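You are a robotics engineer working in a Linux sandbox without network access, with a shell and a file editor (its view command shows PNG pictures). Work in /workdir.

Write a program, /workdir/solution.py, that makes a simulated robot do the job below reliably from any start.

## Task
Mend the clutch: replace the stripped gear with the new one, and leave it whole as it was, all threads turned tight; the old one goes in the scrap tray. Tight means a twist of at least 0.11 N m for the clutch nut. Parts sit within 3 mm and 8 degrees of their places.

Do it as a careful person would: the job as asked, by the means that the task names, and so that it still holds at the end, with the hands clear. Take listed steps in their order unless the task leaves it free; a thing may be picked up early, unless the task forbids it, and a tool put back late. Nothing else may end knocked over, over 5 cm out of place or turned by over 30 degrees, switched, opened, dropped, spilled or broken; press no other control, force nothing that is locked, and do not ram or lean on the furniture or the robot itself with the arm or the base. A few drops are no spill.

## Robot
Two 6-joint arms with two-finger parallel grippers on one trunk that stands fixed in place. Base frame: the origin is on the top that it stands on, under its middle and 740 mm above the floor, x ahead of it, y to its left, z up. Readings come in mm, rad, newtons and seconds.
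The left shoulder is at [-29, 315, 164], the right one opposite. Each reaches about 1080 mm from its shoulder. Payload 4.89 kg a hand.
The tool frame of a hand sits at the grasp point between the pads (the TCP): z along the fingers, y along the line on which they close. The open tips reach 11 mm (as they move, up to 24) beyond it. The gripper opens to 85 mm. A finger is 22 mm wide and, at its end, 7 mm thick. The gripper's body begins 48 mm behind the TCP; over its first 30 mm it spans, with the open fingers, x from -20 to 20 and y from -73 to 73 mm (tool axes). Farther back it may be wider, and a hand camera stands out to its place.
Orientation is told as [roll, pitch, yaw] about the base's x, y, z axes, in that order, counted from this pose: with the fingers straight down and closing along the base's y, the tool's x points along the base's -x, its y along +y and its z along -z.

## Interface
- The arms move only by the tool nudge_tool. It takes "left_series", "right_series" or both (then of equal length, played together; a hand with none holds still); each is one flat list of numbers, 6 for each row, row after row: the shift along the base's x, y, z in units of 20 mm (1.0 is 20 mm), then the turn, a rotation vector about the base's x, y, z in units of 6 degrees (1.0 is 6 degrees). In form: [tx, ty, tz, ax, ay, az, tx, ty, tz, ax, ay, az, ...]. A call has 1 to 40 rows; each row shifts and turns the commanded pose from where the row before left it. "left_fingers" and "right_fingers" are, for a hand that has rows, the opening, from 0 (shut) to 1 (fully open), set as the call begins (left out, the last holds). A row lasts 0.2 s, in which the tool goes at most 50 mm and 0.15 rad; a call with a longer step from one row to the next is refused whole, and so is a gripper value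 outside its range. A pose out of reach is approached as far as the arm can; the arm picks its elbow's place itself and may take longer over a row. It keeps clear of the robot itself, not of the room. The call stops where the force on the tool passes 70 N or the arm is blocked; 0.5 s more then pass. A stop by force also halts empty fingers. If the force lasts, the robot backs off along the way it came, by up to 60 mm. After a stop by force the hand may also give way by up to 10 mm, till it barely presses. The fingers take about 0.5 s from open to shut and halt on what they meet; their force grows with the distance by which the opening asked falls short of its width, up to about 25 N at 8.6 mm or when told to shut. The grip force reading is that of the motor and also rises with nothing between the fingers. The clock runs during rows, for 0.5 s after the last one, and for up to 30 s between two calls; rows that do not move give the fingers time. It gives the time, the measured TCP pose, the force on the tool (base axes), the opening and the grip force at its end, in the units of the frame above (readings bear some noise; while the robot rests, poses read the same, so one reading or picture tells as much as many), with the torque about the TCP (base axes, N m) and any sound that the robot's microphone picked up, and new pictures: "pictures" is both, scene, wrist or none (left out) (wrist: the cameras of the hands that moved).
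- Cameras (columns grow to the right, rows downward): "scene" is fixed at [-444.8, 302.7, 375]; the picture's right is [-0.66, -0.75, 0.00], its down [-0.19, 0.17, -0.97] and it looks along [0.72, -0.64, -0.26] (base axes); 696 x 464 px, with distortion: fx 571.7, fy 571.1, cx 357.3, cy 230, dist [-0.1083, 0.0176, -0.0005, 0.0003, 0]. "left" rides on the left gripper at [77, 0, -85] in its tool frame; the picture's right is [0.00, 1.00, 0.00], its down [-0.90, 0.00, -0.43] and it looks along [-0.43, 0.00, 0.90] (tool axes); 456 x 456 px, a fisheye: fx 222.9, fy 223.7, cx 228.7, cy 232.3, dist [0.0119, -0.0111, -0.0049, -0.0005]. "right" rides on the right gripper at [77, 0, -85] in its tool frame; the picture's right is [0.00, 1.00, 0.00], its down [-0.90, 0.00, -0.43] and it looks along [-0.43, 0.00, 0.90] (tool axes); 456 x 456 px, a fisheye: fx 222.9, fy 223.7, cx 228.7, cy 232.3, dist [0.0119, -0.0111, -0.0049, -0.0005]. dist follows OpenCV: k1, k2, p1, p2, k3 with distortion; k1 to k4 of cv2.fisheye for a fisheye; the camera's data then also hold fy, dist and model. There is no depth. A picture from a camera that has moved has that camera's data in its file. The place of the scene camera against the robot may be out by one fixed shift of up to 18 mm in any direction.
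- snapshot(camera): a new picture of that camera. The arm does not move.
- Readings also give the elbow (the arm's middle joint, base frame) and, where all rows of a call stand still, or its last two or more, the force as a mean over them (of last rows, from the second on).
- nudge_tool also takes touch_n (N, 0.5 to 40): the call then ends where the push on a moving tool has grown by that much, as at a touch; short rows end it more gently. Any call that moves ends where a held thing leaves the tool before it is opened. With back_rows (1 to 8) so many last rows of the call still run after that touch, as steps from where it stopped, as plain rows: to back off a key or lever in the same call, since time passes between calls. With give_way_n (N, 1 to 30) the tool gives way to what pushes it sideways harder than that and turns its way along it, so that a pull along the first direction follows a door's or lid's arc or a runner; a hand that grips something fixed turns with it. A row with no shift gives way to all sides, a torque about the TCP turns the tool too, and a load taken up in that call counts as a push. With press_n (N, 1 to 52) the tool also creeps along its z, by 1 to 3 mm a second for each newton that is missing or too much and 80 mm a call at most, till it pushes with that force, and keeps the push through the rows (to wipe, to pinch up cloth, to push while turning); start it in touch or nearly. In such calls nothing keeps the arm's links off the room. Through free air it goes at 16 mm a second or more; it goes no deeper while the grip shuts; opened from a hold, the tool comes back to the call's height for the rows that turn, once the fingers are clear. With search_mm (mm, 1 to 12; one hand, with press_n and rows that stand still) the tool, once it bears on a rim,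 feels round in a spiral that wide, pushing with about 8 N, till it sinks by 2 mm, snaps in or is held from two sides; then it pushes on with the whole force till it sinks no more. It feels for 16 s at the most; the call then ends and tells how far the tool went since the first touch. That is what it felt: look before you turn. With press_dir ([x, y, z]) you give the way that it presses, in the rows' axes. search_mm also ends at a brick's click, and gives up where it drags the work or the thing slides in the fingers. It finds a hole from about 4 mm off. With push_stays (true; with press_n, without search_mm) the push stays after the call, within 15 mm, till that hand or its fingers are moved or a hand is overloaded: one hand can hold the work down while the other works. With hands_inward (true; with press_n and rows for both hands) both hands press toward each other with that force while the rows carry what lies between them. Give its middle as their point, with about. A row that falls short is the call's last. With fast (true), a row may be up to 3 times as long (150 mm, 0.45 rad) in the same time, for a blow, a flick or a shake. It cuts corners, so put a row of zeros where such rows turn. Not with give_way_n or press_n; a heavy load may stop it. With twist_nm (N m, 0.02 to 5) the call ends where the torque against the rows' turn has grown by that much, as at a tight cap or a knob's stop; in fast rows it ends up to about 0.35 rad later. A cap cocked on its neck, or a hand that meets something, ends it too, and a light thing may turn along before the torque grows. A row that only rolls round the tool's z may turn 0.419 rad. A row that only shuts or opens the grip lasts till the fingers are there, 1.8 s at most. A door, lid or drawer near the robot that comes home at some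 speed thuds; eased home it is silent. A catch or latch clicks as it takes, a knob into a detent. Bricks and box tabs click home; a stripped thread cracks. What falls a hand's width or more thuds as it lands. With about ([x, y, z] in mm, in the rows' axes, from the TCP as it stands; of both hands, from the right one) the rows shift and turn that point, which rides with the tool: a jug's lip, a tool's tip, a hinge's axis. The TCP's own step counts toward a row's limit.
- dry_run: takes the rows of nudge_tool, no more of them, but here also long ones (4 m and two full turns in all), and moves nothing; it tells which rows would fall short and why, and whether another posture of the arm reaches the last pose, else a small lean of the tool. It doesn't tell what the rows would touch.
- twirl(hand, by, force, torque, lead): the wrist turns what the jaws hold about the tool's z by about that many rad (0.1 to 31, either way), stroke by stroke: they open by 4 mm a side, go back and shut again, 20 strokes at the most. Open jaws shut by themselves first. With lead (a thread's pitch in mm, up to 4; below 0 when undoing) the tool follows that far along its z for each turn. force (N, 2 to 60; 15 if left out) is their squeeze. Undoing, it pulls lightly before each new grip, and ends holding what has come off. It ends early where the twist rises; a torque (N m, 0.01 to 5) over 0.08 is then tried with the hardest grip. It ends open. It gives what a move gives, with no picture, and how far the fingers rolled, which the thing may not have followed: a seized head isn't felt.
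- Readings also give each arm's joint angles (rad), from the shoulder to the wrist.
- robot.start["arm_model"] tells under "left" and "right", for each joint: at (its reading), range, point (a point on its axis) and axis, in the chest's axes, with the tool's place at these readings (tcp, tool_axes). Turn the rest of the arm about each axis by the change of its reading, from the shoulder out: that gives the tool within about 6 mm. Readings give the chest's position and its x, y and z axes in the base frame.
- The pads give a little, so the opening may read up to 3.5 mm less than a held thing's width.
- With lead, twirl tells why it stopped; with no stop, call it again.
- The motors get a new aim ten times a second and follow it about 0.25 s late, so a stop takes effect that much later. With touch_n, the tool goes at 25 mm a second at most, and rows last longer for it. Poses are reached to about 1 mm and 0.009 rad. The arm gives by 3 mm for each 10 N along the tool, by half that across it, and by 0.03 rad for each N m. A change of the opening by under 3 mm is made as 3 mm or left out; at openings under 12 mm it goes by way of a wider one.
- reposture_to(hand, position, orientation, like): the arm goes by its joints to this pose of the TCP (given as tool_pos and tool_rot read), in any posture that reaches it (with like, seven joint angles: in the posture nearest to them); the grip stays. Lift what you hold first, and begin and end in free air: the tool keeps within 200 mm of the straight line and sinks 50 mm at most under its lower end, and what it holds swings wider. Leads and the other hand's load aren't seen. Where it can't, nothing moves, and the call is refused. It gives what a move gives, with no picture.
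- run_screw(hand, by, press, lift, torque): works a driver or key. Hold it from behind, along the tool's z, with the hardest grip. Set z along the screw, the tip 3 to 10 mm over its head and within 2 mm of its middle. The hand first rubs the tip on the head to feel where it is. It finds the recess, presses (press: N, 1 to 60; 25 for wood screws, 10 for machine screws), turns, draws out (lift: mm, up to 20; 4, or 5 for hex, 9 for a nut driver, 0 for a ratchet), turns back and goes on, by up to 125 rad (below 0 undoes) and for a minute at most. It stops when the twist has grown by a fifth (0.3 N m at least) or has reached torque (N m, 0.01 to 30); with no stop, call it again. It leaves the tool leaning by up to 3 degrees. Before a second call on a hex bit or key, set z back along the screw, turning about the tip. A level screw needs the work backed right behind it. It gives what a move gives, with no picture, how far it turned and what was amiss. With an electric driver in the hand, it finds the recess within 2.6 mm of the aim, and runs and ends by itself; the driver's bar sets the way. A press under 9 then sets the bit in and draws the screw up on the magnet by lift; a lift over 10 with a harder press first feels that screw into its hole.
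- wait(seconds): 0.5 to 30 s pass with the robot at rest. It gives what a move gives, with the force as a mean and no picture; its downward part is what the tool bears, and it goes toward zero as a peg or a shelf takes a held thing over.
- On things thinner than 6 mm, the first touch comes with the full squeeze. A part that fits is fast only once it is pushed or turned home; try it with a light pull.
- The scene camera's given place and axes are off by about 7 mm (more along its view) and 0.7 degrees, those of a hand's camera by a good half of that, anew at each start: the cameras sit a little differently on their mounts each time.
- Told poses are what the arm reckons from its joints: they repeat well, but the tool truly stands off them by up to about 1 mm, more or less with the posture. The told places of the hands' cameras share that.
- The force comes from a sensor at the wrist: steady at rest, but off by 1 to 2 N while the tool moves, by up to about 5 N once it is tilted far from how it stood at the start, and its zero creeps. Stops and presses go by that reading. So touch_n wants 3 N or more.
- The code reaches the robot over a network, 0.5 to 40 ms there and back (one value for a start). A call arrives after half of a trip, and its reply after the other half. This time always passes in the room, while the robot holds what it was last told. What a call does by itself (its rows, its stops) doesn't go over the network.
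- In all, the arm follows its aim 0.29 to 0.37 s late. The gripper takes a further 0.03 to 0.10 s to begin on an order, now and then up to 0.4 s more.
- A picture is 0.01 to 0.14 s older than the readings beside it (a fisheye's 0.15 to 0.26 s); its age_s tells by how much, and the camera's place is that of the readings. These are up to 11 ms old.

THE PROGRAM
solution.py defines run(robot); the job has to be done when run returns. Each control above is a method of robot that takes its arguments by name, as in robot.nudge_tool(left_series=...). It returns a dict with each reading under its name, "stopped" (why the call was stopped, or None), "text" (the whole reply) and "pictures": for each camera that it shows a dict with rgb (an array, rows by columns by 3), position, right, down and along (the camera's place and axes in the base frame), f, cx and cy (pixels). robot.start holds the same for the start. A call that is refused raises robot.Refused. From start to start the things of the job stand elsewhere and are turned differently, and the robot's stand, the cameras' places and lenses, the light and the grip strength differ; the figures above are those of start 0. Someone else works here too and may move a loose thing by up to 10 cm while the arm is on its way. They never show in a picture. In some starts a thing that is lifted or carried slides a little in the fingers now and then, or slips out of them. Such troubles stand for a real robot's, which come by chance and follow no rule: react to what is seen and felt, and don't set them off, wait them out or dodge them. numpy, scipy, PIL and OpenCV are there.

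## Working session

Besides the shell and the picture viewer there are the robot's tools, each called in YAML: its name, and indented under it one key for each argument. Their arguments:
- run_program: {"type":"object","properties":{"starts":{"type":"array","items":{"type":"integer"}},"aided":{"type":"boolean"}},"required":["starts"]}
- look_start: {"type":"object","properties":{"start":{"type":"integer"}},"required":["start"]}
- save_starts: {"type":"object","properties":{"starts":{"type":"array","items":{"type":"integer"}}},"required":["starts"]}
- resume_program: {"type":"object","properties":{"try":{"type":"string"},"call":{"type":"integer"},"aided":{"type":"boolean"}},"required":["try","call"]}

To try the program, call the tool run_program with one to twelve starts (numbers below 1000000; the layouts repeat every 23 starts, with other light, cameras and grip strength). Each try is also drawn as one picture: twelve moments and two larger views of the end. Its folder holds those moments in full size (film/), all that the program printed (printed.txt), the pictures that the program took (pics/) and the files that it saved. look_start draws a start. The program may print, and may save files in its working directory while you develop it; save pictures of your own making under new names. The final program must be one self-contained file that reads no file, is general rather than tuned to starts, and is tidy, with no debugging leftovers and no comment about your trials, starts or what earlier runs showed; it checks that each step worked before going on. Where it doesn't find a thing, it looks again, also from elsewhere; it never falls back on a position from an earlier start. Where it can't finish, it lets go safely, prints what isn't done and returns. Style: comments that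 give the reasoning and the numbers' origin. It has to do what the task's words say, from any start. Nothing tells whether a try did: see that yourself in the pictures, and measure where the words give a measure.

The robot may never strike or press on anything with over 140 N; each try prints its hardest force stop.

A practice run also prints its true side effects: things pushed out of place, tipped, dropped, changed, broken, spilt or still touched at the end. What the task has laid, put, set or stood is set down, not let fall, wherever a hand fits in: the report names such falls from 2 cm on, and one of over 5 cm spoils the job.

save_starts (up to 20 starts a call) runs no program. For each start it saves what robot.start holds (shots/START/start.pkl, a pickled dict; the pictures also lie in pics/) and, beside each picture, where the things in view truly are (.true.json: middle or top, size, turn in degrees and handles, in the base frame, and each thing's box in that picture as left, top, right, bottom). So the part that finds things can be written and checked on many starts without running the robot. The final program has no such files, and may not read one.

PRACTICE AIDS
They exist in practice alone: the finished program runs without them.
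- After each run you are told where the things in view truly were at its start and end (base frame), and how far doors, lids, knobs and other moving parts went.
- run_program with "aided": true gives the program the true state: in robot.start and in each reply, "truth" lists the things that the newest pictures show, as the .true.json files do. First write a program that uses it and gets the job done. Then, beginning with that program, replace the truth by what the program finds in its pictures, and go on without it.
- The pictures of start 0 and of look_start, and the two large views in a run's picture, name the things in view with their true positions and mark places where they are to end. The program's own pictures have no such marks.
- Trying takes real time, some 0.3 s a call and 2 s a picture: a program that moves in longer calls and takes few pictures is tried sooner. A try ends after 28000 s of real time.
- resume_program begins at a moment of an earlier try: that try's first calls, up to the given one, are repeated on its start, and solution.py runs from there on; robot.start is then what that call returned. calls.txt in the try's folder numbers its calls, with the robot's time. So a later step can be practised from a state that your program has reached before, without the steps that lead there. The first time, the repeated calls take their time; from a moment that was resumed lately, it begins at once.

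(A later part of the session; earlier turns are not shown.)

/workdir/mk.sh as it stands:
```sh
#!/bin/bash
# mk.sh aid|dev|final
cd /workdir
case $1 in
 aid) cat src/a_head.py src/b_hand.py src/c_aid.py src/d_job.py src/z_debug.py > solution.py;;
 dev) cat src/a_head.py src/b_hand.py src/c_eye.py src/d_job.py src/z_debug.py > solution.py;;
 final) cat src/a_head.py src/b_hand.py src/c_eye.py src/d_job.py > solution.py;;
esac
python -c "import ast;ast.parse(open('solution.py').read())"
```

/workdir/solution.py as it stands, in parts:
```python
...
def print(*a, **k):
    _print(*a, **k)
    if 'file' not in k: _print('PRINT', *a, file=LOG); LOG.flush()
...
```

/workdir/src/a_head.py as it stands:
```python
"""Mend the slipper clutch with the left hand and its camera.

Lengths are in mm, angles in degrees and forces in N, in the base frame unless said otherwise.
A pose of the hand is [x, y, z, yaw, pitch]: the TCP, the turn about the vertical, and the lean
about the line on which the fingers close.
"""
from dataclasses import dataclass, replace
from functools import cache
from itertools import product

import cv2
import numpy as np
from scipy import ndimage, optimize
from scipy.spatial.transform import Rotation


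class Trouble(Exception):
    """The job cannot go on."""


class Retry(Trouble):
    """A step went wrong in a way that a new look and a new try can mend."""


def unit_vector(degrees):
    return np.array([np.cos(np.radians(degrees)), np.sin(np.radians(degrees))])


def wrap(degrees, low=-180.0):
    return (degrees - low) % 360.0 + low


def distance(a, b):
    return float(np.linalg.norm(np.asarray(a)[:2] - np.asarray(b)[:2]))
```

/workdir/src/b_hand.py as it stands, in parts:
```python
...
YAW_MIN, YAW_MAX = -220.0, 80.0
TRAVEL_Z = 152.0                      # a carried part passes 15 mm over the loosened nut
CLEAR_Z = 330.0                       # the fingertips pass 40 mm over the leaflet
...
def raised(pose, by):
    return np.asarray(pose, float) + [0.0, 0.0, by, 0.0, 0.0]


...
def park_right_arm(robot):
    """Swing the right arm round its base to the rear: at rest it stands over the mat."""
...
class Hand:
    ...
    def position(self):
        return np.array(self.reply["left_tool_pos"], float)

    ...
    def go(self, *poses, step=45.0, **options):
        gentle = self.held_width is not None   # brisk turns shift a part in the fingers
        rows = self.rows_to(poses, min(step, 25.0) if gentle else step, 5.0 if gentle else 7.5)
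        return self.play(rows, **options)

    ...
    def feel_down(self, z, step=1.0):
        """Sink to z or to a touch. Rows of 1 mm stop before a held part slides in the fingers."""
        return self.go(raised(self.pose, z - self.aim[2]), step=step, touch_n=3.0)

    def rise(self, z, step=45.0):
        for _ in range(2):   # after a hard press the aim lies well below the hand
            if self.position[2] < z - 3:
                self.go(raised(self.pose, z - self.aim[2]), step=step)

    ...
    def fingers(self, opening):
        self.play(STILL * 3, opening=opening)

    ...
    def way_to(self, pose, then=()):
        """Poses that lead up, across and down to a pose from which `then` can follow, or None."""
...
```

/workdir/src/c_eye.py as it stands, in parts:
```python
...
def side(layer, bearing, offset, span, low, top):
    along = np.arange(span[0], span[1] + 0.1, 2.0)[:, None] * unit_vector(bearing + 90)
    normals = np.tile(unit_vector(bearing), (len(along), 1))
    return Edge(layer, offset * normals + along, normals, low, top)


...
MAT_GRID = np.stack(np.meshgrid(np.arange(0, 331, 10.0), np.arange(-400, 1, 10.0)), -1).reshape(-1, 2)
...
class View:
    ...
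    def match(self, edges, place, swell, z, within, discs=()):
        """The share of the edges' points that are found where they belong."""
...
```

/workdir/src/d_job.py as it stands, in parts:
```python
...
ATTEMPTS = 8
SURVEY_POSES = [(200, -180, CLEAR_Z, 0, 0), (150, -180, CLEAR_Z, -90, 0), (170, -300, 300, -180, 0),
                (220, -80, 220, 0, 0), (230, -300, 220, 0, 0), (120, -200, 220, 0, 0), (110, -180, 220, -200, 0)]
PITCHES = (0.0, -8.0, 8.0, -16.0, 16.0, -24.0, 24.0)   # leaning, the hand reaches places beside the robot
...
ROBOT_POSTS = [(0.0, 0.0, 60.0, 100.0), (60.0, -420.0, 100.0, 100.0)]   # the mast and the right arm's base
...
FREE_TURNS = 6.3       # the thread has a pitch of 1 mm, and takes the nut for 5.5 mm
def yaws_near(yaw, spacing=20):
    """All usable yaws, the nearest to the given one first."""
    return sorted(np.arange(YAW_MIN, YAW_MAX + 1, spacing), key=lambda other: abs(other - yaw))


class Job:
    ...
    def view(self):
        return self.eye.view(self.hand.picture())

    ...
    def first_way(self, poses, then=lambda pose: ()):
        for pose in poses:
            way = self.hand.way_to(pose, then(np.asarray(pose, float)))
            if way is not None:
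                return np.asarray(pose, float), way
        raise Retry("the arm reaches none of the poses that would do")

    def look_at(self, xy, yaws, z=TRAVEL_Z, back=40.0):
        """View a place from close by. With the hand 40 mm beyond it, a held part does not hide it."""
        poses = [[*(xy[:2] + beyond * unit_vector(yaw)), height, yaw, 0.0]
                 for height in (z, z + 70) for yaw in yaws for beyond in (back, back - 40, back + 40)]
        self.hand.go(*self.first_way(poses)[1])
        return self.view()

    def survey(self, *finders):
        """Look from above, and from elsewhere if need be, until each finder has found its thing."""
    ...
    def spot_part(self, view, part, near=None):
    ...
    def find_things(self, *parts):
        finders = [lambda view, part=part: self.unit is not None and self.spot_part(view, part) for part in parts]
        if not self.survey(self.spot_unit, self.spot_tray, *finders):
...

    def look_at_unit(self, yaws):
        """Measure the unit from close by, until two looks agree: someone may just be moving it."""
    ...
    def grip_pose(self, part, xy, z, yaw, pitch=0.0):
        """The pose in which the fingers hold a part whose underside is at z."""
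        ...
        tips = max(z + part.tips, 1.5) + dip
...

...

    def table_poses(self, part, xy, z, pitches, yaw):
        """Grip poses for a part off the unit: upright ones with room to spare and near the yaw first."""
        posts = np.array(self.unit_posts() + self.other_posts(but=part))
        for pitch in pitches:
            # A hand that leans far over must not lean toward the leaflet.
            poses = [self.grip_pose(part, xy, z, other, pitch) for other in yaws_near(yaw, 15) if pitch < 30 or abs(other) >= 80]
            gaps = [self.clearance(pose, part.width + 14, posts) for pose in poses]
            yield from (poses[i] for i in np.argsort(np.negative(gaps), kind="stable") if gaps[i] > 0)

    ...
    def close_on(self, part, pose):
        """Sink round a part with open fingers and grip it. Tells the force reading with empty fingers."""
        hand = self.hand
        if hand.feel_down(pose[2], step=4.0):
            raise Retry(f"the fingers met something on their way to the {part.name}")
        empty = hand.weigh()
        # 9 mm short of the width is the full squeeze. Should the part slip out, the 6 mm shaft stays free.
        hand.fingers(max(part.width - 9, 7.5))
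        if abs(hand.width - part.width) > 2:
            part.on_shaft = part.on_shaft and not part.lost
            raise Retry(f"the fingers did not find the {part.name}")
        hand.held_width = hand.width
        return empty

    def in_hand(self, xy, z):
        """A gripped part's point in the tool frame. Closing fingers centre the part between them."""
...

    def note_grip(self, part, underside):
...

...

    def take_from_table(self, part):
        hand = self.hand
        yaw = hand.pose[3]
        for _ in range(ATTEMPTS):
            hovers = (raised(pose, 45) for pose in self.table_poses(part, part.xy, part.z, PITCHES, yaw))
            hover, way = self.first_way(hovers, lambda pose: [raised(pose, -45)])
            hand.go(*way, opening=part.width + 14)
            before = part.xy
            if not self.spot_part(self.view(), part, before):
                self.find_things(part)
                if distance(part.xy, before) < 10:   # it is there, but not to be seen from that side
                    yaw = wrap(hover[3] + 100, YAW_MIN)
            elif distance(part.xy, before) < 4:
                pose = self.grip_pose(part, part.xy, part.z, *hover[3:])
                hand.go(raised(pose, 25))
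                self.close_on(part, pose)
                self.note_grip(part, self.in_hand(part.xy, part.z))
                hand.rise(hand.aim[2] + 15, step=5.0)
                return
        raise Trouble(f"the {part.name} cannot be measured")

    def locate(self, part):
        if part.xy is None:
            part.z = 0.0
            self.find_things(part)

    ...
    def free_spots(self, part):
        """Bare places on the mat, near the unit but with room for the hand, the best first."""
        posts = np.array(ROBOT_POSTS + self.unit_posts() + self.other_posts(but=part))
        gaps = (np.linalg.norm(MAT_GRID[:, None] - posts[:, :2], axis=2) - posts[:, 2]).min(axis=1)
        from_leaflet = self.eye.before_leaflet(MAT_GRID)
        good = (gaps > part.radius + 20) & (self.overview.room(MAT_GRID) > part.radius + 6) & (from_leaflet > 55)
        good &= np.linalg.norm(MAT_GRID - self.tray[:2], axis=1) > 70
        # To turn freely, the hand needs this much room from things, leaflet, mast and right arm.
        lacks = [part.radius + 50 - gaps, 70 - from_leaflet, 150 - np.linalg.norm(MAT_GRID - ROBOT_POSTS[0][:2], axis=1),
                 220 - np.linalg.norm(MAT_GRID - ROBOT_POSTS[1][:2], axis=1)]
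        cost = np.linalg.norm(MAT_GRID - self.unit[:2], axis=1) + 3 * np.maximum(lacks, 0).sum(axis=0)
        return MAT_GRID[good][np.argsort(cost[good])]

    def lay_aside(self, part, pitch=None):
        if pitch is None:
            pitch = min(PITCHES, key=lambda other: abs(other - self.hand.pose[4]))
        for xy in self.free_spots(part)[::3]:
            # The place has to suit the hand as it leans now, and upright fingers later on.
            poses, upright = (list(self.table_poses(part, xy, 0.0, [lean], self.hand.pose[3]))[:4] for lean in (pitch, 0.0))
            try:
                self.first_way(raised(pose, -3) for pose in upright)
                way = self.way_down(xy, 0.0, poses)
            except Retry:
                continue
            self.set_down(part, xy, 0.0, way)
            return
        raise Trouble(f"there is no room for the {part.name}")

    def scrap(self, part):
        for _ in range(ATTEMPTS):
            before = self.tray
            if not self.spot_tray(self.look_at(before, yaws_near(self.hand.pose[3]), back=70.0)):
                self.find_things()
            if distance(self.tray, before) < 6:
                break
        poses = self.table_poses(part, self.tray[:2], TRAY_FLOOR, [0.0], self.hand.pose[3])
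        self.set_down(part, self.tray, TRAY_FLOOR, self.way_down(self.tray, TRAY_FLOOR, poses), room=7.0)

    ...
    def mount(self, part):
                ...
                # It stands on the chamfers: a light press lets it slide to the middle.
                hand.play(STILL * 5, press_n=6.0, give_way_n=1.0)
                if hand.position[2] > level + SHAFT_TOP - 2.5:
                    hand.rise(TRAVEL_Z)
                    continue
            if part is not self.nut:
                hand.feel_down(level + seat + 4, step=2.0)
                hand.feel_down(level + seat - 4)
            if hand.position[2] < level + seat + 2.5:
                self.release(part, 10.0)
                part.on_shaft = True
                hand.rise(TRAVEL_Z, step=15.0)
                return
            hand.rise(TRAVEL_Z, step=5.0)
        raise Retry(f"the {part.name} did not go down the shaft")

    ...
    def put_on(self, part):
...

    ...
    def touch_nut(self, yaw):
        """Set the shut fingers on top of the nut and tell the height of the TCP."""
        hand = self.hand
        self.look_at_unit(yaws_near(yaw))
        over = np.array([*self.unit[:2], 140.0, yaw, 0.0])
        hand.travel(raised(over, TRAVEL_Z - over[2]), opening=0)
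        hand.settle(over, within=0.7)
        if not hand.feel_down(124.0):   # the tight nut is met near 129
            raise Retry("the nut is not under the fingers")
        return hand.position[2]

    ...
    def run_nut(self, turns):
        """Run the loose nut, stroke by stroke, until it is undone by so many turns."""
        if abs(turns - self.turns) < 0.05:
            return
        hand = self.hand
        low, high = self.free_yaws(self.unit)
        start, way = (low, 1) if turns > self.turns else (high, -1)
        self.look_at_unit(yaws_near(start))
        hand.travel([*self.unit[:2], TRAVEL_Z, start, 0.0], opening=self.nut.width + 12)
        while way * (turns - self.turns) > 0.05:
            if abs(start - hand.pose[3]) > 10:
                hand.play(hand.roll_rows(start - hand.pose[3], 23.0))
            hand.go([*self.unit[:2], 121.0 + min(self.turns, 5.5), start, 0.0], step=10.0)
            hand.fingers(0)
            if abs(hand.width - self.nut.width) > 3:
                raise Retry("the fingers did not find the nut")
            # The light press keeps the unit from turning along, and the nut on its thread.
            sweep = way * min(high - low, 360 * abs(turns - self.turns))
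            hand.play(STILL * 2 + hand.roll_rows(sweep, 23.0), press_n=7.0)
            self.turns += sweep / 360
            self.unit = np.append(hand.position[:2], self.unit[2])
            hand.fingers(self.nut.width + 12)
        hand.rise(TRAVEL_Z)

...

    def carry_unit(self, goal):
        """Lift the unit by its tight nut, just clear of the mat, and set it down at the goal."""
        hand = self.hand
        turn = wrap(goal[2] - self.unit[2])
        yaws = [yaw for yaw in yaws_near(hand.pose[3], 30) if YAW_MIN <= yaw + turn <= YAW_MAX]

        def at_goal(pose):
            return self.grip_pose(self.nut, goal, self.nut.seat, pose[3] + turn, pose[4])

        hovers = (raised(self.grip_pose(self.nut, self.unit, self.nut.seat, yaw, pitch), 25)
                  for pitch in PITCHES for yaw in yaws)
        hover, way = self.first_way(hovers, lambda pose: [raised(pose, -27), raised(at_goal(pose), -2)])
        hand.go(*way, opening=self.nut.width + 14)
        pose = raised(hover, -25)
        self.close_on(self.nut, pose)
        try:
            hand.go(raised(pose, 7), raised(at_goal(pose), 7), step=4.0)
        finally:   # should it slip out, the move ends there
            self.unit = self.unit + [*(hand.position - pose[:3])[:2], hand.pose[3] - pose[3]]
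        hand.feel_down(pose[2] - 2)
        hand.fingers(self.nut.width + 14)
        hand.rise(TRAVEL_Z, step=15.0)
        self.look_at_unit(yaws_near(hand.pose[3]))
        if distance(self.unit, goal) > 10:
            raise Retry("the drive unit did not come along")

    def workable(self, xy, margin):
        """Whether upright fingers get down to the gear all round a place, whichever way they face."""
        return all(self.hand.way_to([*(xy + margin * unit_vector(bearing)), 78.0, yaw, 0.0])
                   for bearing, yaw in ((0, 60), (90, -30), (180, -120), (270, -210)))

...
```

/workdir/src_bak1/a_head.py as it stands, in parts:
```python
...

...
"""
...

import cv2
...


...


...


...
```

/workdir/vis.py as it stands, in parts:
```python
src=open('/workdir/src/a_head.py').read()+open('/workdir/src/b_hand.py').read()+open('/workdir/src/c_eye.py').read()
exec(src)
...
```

View /workdir/v/s1.png

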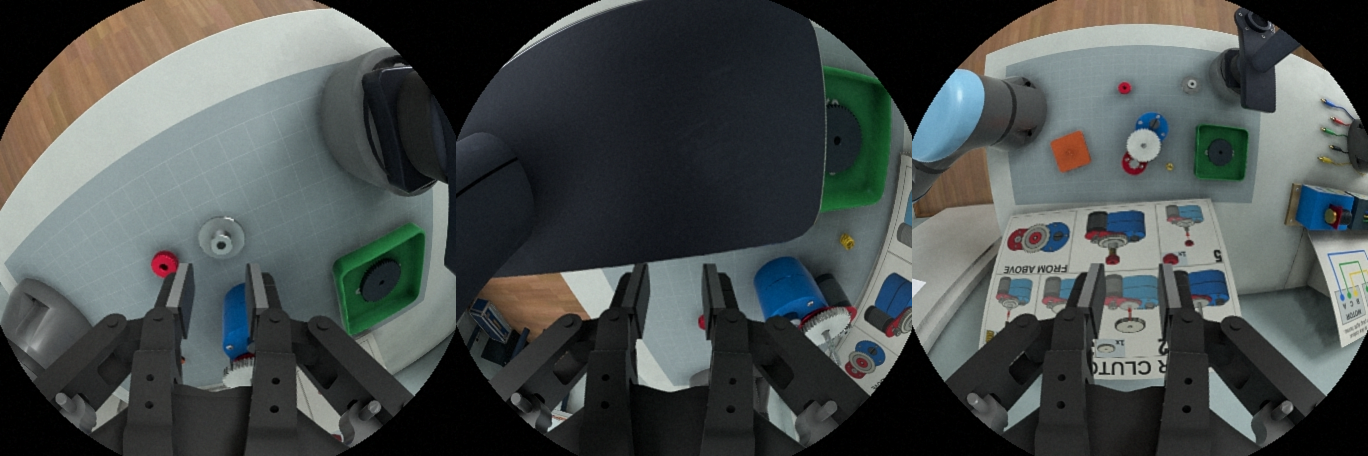

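```bash
cd /workdir && python - <<'E'
def sub(f,a,b,n=1):
    s=open(f).read(); assert s.count(a)>=1,(f,a); assert n!=1 or s.count(a)==1,(f,a,s.count(a)); open(f,'w').write(s.replace(a,b))
H,E,J='src/b_hand.py','src/c_eye.py','src/d_job.py'
s=open(J).read(); a=s.index('    def take_from_table'); b=s.index('    def locate(')
open(J,'w').write(s[:a]+'''    def take_from_table(self, part):
        hand, hidden = self.hand, False
        for _ in range(ATTEMPTS):
            hovers = (raised(pose, 45) for pose in self.table_poses(part, part.xy, part.z, PITCHES))
            hover, way = self.first_way(hovers, lambda pose: [raised(pose, -45)])
            hand.go(*way, opening=part.width + 14)
            before = part.xy
            if not (hidden or self.spot_part(self.view(), part, before)):
                self.find_things(part)
                # If it is still there, the mast or the unit was in the way: measure it from another side.
                hidden = distance(part.xy, before) < 10
                for yaw in hover[3] + np.array([180, 90, -90]) if hidden else ():
                    if self.spot_part(self.look_at(part.xy, yaws_near(wrap(yaw, YAW_MIN)), back=-30.0), part, before):
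                        break
            elif distance(part.xy, before) < 4:
                pose = self.grip_pose(part, part.xy, part.z, *hover[3:])
                hand.go(raised(pose, 25))
                self.close_on(part, pose)
                self.note_grip(part, self.in_hand(part.xy, part.z))
                hand.rise(hand.aim[2] + 15, step=5.0)
                return
        raise Trouble(f"the {part.name} cannot be measured")

'''+s[b:])
sub(J,"def table_poses(self, part, xy, z, pitches, yaw):","def table_poses(self, part, xy, z, pitches):")
sub(J,'with room to spare and near the yaw first."""','with room to spare and little turning first."""')
sub(J,'''            poses = [self.grip_pose(part, xy, z, other, pitch) for other in yaws_near(yaw, 15) if pitch < 30 or abs(other) >= 80]
''','''            yaws = [yaw for yaw in yaws_near(self.hand.pose[3], 15) if pitch < 30 or abs(yaw) >= 80]
            poses = [self.grip_pose(part, xy, z, yaw, pitch) for yaw in yaws]
''')
sub(J,"[lean], self.hand.pose[3]))","[lean]))")
sub(J,"[0.0], self.hand.pose[3])","[0.0])")
E
cat > src/t_reach.py <<'E'
def run(robot):
    job = Job(robot); hand = job.hand
    park_right_arm(robot); hand.rise(CLEAR_Z); hand.go(SURVEY_POSES[0]); hand.fingers(30)
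    for x in range(140, -61, -20):
        line = ''
        for y in range(20, -481, -20):
            if np.hypot(x, y) < 62 or np.hypot(x - 60, y + 420) < 85: line += '##'; continue
            if np.hypot(x, y) > 170 and np.hypot(x - 60, y + 420) > 200 and x > 20: line += ' .'; continue
            mark = 'XX'
            for pitch in PITCHES + (-35.0, 35.0, -50.0, 50.0):
                if any(hand.way_to(raised(p, 45), [p]) for p in (job.grip_pose(job.nut, (x, y), 0, yaw, pitch) for yaw in (-220, -175, -130, -85, -40, 5, 50, 80))):
                    mark = '%2d' % abs(pitch); break
            line += mark
        print('%4d' % x, ' '.join(line[i:i + 2] for i in range(0, len(line), 2)))
E
cat src/a_head.py src/b_hand.py src/c_eye.py src/d_job.py src/t_reach.py > solution.py
```

```text
(no output)
```

run_program:
  starts: [55]
  aided: true

```text
start 55: the program ran to its end; ended at 237 s after 8199 calls; force stops 0; side effects: none; picture: runs/032_start55/film.png
truly, at the start (base frame, mm): drive unit middle [138.0, -167.0, 51.0], turned -27.0 degrees; new gear middle [150.0, -300.0, 17.0], turned -74.0 degrees; pressure plate middle [140.0, -168.0, 71.0], turned -27.0 degrees; clutch spring middle [140.0, -168.0, 85.0], turned -27.0 degrees; clutch nut middle [140.0, -168.0, 98.0], turned -27.0 degrees; stripped gear middle [140.0, -168.0, 62.0], turned -27.0 degrees; scrap tray top [150.0, -25.0, 4.0], turned -90.0 degrees; leaflet middle [352.0, -239.0, 133.0], turned -86.0 degrees; scrap tray middle [150.0, -25.0, 11.0], turned -90.0 degrees; gear stand middle [150.0, -300.0, 9.0], turned -74.0 degrees
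truly, at the end (base frame, mm): drive unit middle [138.0, -167.0, 51.0], turned -27.0 degrees; new gear middle [150.0, -300.0, 17.0], turned -74.0 degrees; pressure plate middle [140.0, -168.0, 71.0], turned -27.0 degrees; clutch spring middle [140.0, -168.0, 85.0], turned -27.0 degrees; clutch nut middle [140.0, -168.0, 98.0], turned -27.0 degrees; stripped gear middle [140.0, -168.0, 62.0], turned -27.0 degrees; scrap tray top [150.0, -25.0, 4.0], turned -90.0 degrees; leaflet middle [352.0, -239.0, 133.0], turned -86.0 degrees; gear stand middle [150.0, -300.0, 9.0], turned -74.0 degrees; scrap tray middle [150.0, -25.0, 11.0], turned -90.0 degrees
 140  0  0  0  0  0  0  .  .  .  .  .  .  .  0  0  0  0  8 50 XX XX ## ## ## XX XX
 120  0  0  0  0  0  0  0  0  .  .  .  .  .  0  0  0  0 16 XX ## ## ## ## ## ## ##
 100  0  0  0  0  0  0  0  0  .  .  .  .  .  0  0  0  8 XX XX ## ## ## ## ## ## ##
  80  0  0  0  0  0  0  0  0  0  .  .  .  .  0  0  0  8 XX ## ## ## ## ## ## ## ##
  60 50 ## XX  0  0  0  0  0  0  .  .  .  0  0  0  0  8 XX ## ## ## ## ## ## ## ##
  40 ## ## ## ##  8  0  8  8  8  0  .  .  .  0  0  0  8 XX ## ## ## ## ## ## ## ##
  20 ## ## ## ## 50  8  8  8  8  8  0  0  0  0  0  0  8 XX XX ## ## ## ## ## ## ##
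   0 ## ## ## ## ## 16 16 16  8  8  0  0  0  0  0  0  0 16 XX ## ## ## ## ## ## ##
 -20 ## ## ## ## 35 24 16 16  8  8  0  0  0  0  0  0  0  8 16 XX XX ## ## ## XX XX
 -40 ## ## ## ## 35 24 24 16 16  8  0  0  0  0  0  0  0  0  8 16 35 XX XX XX XX XX
 -60 XX ## XX XX 35 24 24 16 16  8  0  0  0  0  0  0  0  0  0  8  8 XX XX XX XX XX
```

```bash
cd /workdir && sed -n '193,226p' runs/031_start50/log.txt | cut -c1-250; echo; sed -n '376,381p' runs/031_start54/log.txt | cut -c1-250;  sed -n '51,58p' runs/031_start54/log.txt | cut -c1-250
```

```text
288.9 go<rise<take_from_table<fetch 4 None  pos [229.4, -343.5, 49.2] aim [229.6, -343.4, 49.0, 5.0, 0.0] F [0.1, -0.1, -1.1] Tz -0.03 w 48.8 32.6 
293.5 go<look_at<look_at_unit<mount 20 None  pos [270.8, -202.4, 152.0] aim [272.2, -202.4, 152.0, -64.0, 0.0] F [-0.1, -0.4, -1.6] Tz -0.01 w 48.4 31.8 
      MOVED new gear [229.0, -344.0, 31.0] -> [271.0, -203.0, 132.0] rel [0.5, -0.5, 18.2] -> [-0.7, -0.0, 20.0] tilt 1 0 yaw -69.0 -142.0
294.3 picture<view<_dbg_view<look_at 1 None  pos [270.7, -202.4, 151.9] aim [270.7, -202.4, 151.9, -63.7, 0.3] F [-0.1, -0.4, -1.6] Tz -0.01 w 48.4 31.3 
   view 19 look_at_unit
   = find_unit [254.84, -165.51, -63.83]
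   = held_shift new gear -1.85
295.6 go<mount<put_on<persist 2 None  pos [255.2, -164.8, 151.6] aim [254.7, -165.2, 152.0, -63.8, 0.0] F [-0.2, -0.2, -0.6] Tz 0.0 w 48.4 31.2 
296.4 go<settle<mount<put_on 1 None  pos [254.8, -164.3, 127.9] aim [254.7, -165.2, 127.3, -63.8, 0.0] F [0.0, 0.8, -1.0] Tz 0.01 w 48.4 31.8 
297.2 go<settle<mount<put_on 1 None  pos [254.4, -165.7, 126.3] aim [254.7, -165.2, 127.3, -63.8, 0.0] F [0.1, 0.1, -0.6] Tz 0.01 w 48.4 31.1 
298.0 go<settle<mount<put_on 1 None  pos [255.4, -165.2, 127.6] aim [254.7, -165.2, 127.3, -63.8, 0.0] F [0.8, 0.3, -0.4] Tz 0.03 w 48.4 31.1 
298.8 go<settle<mount<put_on 1 None  pos [254.3, -165.8, 127.3] aim [254.7, -165.2, 127.3, -63.8, 0.0] F [0.1, -0.4, 0.2] Tz 0.04 w 48.4 30.6 
301.8 go<feel_down<mount<put_on 12 None {'touch_n': 3.0} pos [254.5, -165.5, 116.8] aim [254.7, -165.2, 116.3, -63.8, 0.0] F [0.4, 0.0, 0.0] Tz -0.01 w 48.4 31.3 
305.9 go<feel_down<mount<put_on 17 None {'touch_n': 3.0} pos [254.5, -165.6, 84.5] aim [254.7, -165.2, 83.3, -63.8, 0.0] F [-0.2, -0.1, -1.0] Tz 0.0 w 48.4 31.0 
307.4 go<feel_down<mount<put_on 9 None {'touch_n': 3.0} pos [254.6, -165.6, 82.0] aim [254.6, -165.6, 82.0, -64.2, -0.2] F [0.0, 0.5, -0.5] Tz 0.01 w 48.4 31.2 ['stopped in row 5 (left hand): the force on the tool changed by as much as was asked; the
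310.2 go<rise<mount<put_on 15 None  pos [254.5, -165.3, 139.2] aim [254.5, -165.3, 139.2, -64.2, -0.3] F [-0.5, -0.3, -1.7] Tz -0.01 w 40.0 0.2 ['stopped in row 13 (left hand): the held thing left the tool; the commanded pose is now the measured one'
PRINT the part slipped out of the fingers; trying again
311.6 fingers<recover<persist<run 3 50.0  pos [254.6, -165.3, 139.3] aim [254.5, -165.3, 139.2, -64.2, -0.3] F [-0.5, -0.4, -1.7] Tz -0.01 w 50.0 0.1 
312.4 go<rise<recover<persist 1 None  pos [254.4, -164.9, 151.9] aim [254.5, -165.3, 152.0, -64.2, -0.3] F [0.3, 0.6, -1.1] Tz -0.01 w 50.0 0.0 
315.2 go<survey<find_things<recover 11 None  pos [199.2, -179.6, 330.4] aim [200.0, -180.0, 330.0, 0.0, 0.0] F [0.1, 0.0, -1.0] Tz -0.01 w 50.0 0.0 
316.0 picture<view<_dbg_view<survey 1 None  pos [199.3, -179.6, 330.4] aim [200.0, -180.0, 330.0, 0.0, 0.0] F [0.0, 0.1, -0.8] Tz -0.02 w 50.0 0.1 
   view 20 survey
   = far_edge [329.8, 0.02]
   = find_unit [254.26, -164.94, -63.38]
   = find_tray [113.94, -173.8, 32.41]
320.7 go<look_at<look_at_unit<take_from_shaft 11 None  pos [271.5, -200.2, 152.1] aim [272.2, -200.7, 152.0, -63.4, 0.0] F [-0.1, 0.1, 0.2] Tz 0.04 w 50.0 0.0 
321.5 picture<view<_dbg_view<look_at 1 None  pos [271.4, -200.2, 152.3] aim [272.2, -200.7, 152.0, -63.4, 0.0] F [-0.0, 0.1, 0.2] Tz 0.04 w 50.0 0.1 
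   view 21 look_at_unit
   = find_unit [254.69, -165.6, -63.97]
323.0 go<take_from_shaft<fetch<put_on 3 63  pos [254.2, -165.2, 99.1] aim [254.7, -165.6, 99.0, -64.0, 0.0] F [-0.7, 0.5, -0.5] Tz 0.01 w 62.8 0.1 
324.8 go<feel_down<close_on<take_from_shaft 6 None {'touch_n': 3.0} pos [254.5, -165.4, 79.2] aim [254.7, -165.6, 79.0, -64.0, 0.0] F [-0.6, -0.1, -0.2] Tz 0.01 w 62.8 0.1 
326.1 weigh<close_on<take_from_shaft<fetch 3 None  pos [254.5, -165.4, 79.3] aim [254.7, -165.6, 79.0, -64.0, 0.0] F [-0.6, -0.2, -0.2] Tz 0.01 w 62.8 0.0 
327.5 fingers<close_on<take_from_shaft<fetch 3 40  pos [254.4, -165.4, 79.6] aim [254.7, -165.6, 79.0, -64.0, 0.0] F [-0.3, 0.1, 0.8] Tz -0.01 w 48.4 32.6 
328.5 go<take_from_shaft<fetch<put_on 2 None  pos [254.5, -165.2, 82.5] aim [254.7, -165.6, 82.0, -64.0, 0.0] F [-0.6, 0.2, -0.4] Tz -0.01 w 48.4 32.7 

583.9 fingers<close_on<carry_unit<put_unit_back 3 12.5  pos [30.7, -175.6, 118.7] aim [30.6, -175.4, 118.5, -190.0, 0.0] F [0.2, -0.7, 1.3] Tz 0.0 w 22.0 22.4 
586.6 go<carry_unit<put_unit_back<persist 10 None  pos [6.3, -157.1, 126.0] aim [6.1, -155.9, 125.5, -194.8, 0.0] F [0.3, -1.1, -3.7] Tz 0.0 w 22.0 22.8 
      MOVED drive unit [30.0, -174.0, 51.0] -> [5.0, -155.0, 58.0] rel [-1.2, -1.1, 67.7] -> [-2.3, -1.6, 68.0] tilt 0 0 yaw -66.0 -71.0
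589.2 go<feel_down<carry_unit<put_unit_back 10 None {'touch_n': 3.0} pos [6.3, -157.0, 125.4] aim [6.3, -157.0, 125.4, -194.5, 0.4] F [0.1, -1.2, -3.7] Tz 0.0 w 22.0 22.4 
590.7 fingers<carry_unit<put_unit_back<persist 3 35.5  pos [6.3, -157.0, 125.4] aim [6.3, -157.0, 125.4, -194.5, 0.4] F [-0.3, -1.0, 0.2] Tz -0.01 w 36.0 0.1 
      MOVED drive unit [5.0, -155.0, 57.0] -> [8.0, -161.0, 51.0] rel [-2.2, -1.5, 68.4] -> [2.1, 3.6, 74.4] tilt 0 0 yaw -71.0 -70.0
65.0 weigh<close_on<carry_unit<make_room 3 None  pos [3.9, -157.8, 119.9] aim [4.4, -157.8, 119.8, 50.0, -8.0] F [-0.6, -0.0, 0.4] Tz -0.01 w 35.1 0.0 
66.5 fingers<close_on<carry_unit<make_room 3 12.5  pos [3.8, -157.6, 120.0] aim [4.4, -157.8, 119.8, 50.0, -8.0] F [-0.6, 0.7, 0.6] Tz -0.01 w 22.0 24.8 
69.0 go<carry_unit<make_room<persist 9 None  pos [25.7, -170.2, 126.7] aim [26.1, -170.3, 126.8, 50.0, -8.0] F [-0.7, 0.1, -4.3] Tz -0.02 w 22.0 25.0 
      MOVED drive unit [5.0, -153.0, 51.0] -> [27.0, -166.0, 57.0] rel [5.5, 1.9, 68.9] -> [5.7, 1.7, 69.6] tilt 0 0 yaw -70.0 -70.0
71.7 go<feel_down<carry_unit<make_room 10 None {'touch_n': 3.0} pos [25.5, -170.7, 120.0] aim [25.5, -170.7, 120.0, 49.7, -8.1] F [-0.9, -0.5, -3.1] Tz -0.03 w 22.0 24.4 ['stopped in row 10 (left hand): the force on the tool changed by as much as was
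      MOVED drive unit [27.0, -166.0, 57.0] -> [26.0, -166.0, 51.0] rel [5.7, 1.7, 69.6] -> [5.9, 2.7, 68.9] tilt 0 0 yaw -70.0 -70.0
73.2 fingers<carry_unit<make_room<persist 3 35.5  pos [25.5, -170.7, 119.9] aim [25.5, -170.7, 120.0, 49.7, -8.1] F [-0.8, -0.0, -0.2] Tz -0.02 w 36.0 0.1 
74.5 go<rise<carry_unit<make_room 3 None  pos [25.5, -170.6, 152.2] aim [25.5, -170.7, 152.0, 49.7, -8.1] F [-1.0, 0.1, 0.2] Tz -0.05 w 36.0 0.0 
```

```bash
cd /workdir && sed -n '379p' runs/031_start54/log.txt | cut -c150-; grep -h "arm is blocked\|stopped in row" runs/03[01]_*/log.txt | sed 's/.*\(\[.stopped in row\) [0-9]*/\1/' | cut -c1-90 | sort | uniq -c | sort -rn | head; sed -n '226,240p' runs/031_start50/log.txt | cut -c1-170
```

```text
7] Tz 0.0 w 22.0 22.4 
    266 ['stopped in row (left hand): the force on the tool changed by as much as was asked; the c
     23 ['stopped in row (left hand): the torque grew by the amount asked; the commanded pose is n
      3 ['stopped in row (left hand): the held thing left the tool; the commanded pose is now the 
328.5 go<take_from_shaft<fetch<put_on 2 None  pos [254.5, -165.2, 82.5] aim [254.7, -165.6, 82.0, -64.0, 0.0] F [-0.6, 0.2, -0.4] Tz -0.01 w 48.4 32.7 
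329.7 weigh<take_from_shaft<fetch<put_on 3 None  pos [254.5, -165.2, 82.4] aim [254.7, -165.6, 82.0, -64.0, 0.0] F [-0.5, 0.2, -0.4] Tz -0.01 w 48.4 32.1 
332.3 go<rise<take_from_shaft<fetch 10 None  pos [254.3, -164.9, 129.6] aim [254.7, -165.6, 129.0, -64.0, 0.0] F [-0.5, 0.1, -1.0] Tz 0.01 w 48.4 32.3 
333.7 go<look_at<look_at_unit<mount 4 None  pos [271.4, -201.5, 152.0] aim [272.2, -201.5, 152.0, -64.0, 0.0] F [0.1, 0.6, -0.5] Tz 0.01 w 48.4 32.4 
334.5 picture<view<_dbg_view<look_at 1 None  pos [271.5, -201.4, 152.1] aim [272.2, -201.5, 152.0, -64.0, 0.0] F [-0.0, 0.6, -0.6] Tz 0.0 w 48.4 32.2 
   view 22 look_at_unit
   = find_unit [254.42, -165.35, -63.98]
   = held_shift new gear 1.03
335.8 go<mount<put_on<persist 2 None  pos [253.6, -164.4, 152.1] aim [254.2, -164.9, 152.0, -64.0, 0.0] F [-0.8, -0.2, -0.5] Tz -0.01 w 48.4 32.5 
336.6 go<settle<mount<put_on 1 None  pos [253.8, -164.7, 127.2] aim [254.2, -164.9, 127.4, -64.0, 0.0] F [0.3, 0.6, -0.4] Tz 0.01 w 48.4 32.2 
337.4 go<settle<mount<put_on 1 None  pos [253.8, -164.8, 127.5] aim [254.2, -164.9, 127.4, -64.0, 0.0] F [-0.3, 1.0, -0.5] Tz 0.01 w 48.4 32.4 
340.5 go<feel_down<mount<put_on 12 None {'touch_n': 3.0} pos [254.1, -165.3, 117.5] aim [254.2, -164.9, 116.4, -64.0, 0.0] F [0.1, 0.6, -0.3] Tz 0.02 w 48.4 32.2 
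344.5 go<feel_down<mount<put_on 17 None {'touch_n': 3.0} pos [254.1, -165.2, 85.0] aim [254.1, -165.2, 85.0, -63.7, 0.1] F [0.0, 1.0, -0.8] Tz 0.0 w 48.4 32.6 
346.5 go<feel_down<mount<put_on 10 None {'touch_n': 3.0} pos [254.2, -165.2, 79.7] aim [254.2, -165.2, 79.7, -63.7, 0.1] F [0.2, 0.4, 0.1] Tz 0.0 w 48.4 32.5 ['stopped in
347.7 fingers<release<mount<put_on 3 51.9  pos [254.2, -165.2, 79.6] aim [254.2, -165.2, 79.7, -63.7, 0.1] F [0.4, 0.4, -0.1] Tz 0.01 w 52.4 0.2 
```

```bash
cd /workdir && python - <<'E'
import glob,re,numpy as np,collections
C=collections.Counter(); ex=[]
for d in sorted(glob.glob('runs/02[1-4]_*')+glob.glob('runs/03[01]_*')):
    prev=None
    for l in open(d+'/log.txt'):
        m=re.match(r'[\d.]+ (\S+) (\d+) .*pos \[(.*?)\] aim \[(.*?)\] F',l)
        if not m: continue
        pos,aim=np.array(eval(m[3])),np.array(eval(m[4]))
        if 'feel_down' in m[1] and 'stopped' not in l and np.allclose(pos,aim[:3]):
            ex.append((d[5:],m[1][13:40],int(m[2]),round(prev[2]-pos[2],1),pos.tolist()))
        prev=pos
for e in ex: print(*e)
E
```

```text
Traceback (most recent call last):
  File "<stdin>", line 5, in <module>
FileNotFoundError: [Errno 2] No such file or directory: 'runs/022_start8/log.txt'
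```

```bash
cd /workdir && cat > short.py <<'E'
import glob,re,sys,numpy as np,collections
ex=[]
for f in sorted(sum((glob.glob(p+'/log.txt') for p in sys.argv[1:]),[])):
    prev=None
    for l in open(f):
        m=re.match(r'[\d.]+ (\S+) (\d+) .*pos \[(.*?)\] aim \[(.*?)\] F',l)
        if not m: continue
        pos,aim=np.array(eval(m[3])),np.array(eval(m[4]))
        if 'feel_down' in m[1] and 'stopped' not in l and np.allclose(pos,aim[:3]):
            step={'close_on':4,'set_down':3}.get(m[1].split('<')[2],1); n=int(m[2]); dz=prev[2]-pos[2]
            if dz<(n-1)*step-2: ex.append((f[5:-8],m[1][13:40],n,round(dz,1),pos.tolist()))
        prev=pos
for e in ex: print(*e)
E
python short.py 'runs/02[1-4]_*' 'runs/03[01]_*'
```

```text
021_start40 set_down<lay_aside 14 11.5 [300.6, -199.8, 22.6]
023_start8 carry_unit<put_unit_back 10 0.4 [6.2, -155.6, 125.2]
031_start54 carry_unit<put_unit_back 10 0.6 [6.3, -157.0, 125.4]
```

```bash
cd /workdir && python - <<'E'
def sub(f,a,b,n=1):
    s=open(f).read(); assert s.count(a)>=1,(f,a); assert n!=1 or s.count(a)==1,(f,a,s.count(a)); open(f,'w').write(s.replace(a,b))
H,E,J='src/b_hand.py','src/c_eye.py','src/d_job.py'
s=open(J).read(); a=s.index('    def carry_unit'); b=s.index('    def workable(')
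open(J,'w').write(s[:a]+'''    def carry_unit(self, goal):
        """Lift the unit by its tight nut, just clear of the mat, and set it down at the goal."""
        hand = self.hand
        move = np.array([*(goal - self.unit)[:2], 0.0, wrap(goal[2] - self.unit[2]), 0.0])
        yaws = [yaw for yaw in yaws_near(hand.pose[3], 30) if YAW_MIN <= yaw + move[3] <= YAW_MAX]
        hovers = (raised(self.grip_pose(self.nut, self.unit, self.nut.seat, yaw, pitch), 25)
                  for pitch in PITCHES for yaw in yaws)
        # At the very edge of its reach the arm stops short, so it has to reach a little past the goal.
        hover, way = self.first_way(hovers, lambda pose: [raised(pose, -27), raised(pose + 1.25 * move, -30)])
        hand.go(*way, opening=self.nut.width + 14)
        pose = raised(hover, -25)
        self.close_on(self.nut, pose)
        try:
            hand.go(raised(pose, 7), step=4.0)
            for share in (1.0, 0.5, 0.0):   # it is let go only where the mat is felt to take its weight
                hand.go(raised(pose + share * move, 7), step=4.0)
                if hand.feel_down(pose[2] - 5):
                    break
        finally:   # should it slip out, the move ends there
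            self.unit = self.unit + [*(hand.position - pose[:3])[:2], hand.pose[3] - pose[3]]
        hand.fingers(self.nut.width + 14)
        hand.rise(TRAVEL_Z, step=15.0)
        self.look_at_unit(yaws_near(hand.pose[3]))
        if distance(self.unit, goal) > 10:
            raise Retry("the drive unit did not get to its place")

'''+s[b:])
sub(J,'''            if hand.position[2] < level + seat + 2.5:
''','''            # Stuck, the nut would be 3.5 mm too high and a gear on the pinion 7 mm; a slide makes up to 3.
            if hand.position[2] < level + seat + (2.5 if part is self.nut else 4.5):
''')
sub(J,'''            raise Retry("the nut is not under the fingers")''','''            self.nut.lost = True
            raise Retry("the nut is not under the fingers")''')
sub(J,'''                raise Retry("the fingers did not find the nut")''','''                self.nut.lost = True
                raise Retry("the fingers did not find the nut")''')
sub(J,'''        hand = self.hand
        for _ in range(ATTEMPTS):
            if self.turns > 1.3:''','''        hand, nut = self.hand, self.nut
        # Had it missed the shaft after all, the nut would now lie on the mat.
        if nut.lost and nut.on_shaft:
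            nut.on_shaft = not self.survey(lambda view: self.spot_part(view, nut))
        if not nut.on_shaft:
            self.turns = FREE_TURNS
            self.put_on(nut)
        for _ in range(ATTEMPTS):
            if self.turns > 1.3:''')
sub(J,"150 - np.linalg.norm(MAT_GRID - ROBOT_POSTS[0][:2], axis=1)","175 - np.linalg.norm(MAT_GRID - ROBOT_POSTS[0][:2], axis=1)")
E
./mk.sh dev
```

```text
(no output)
```

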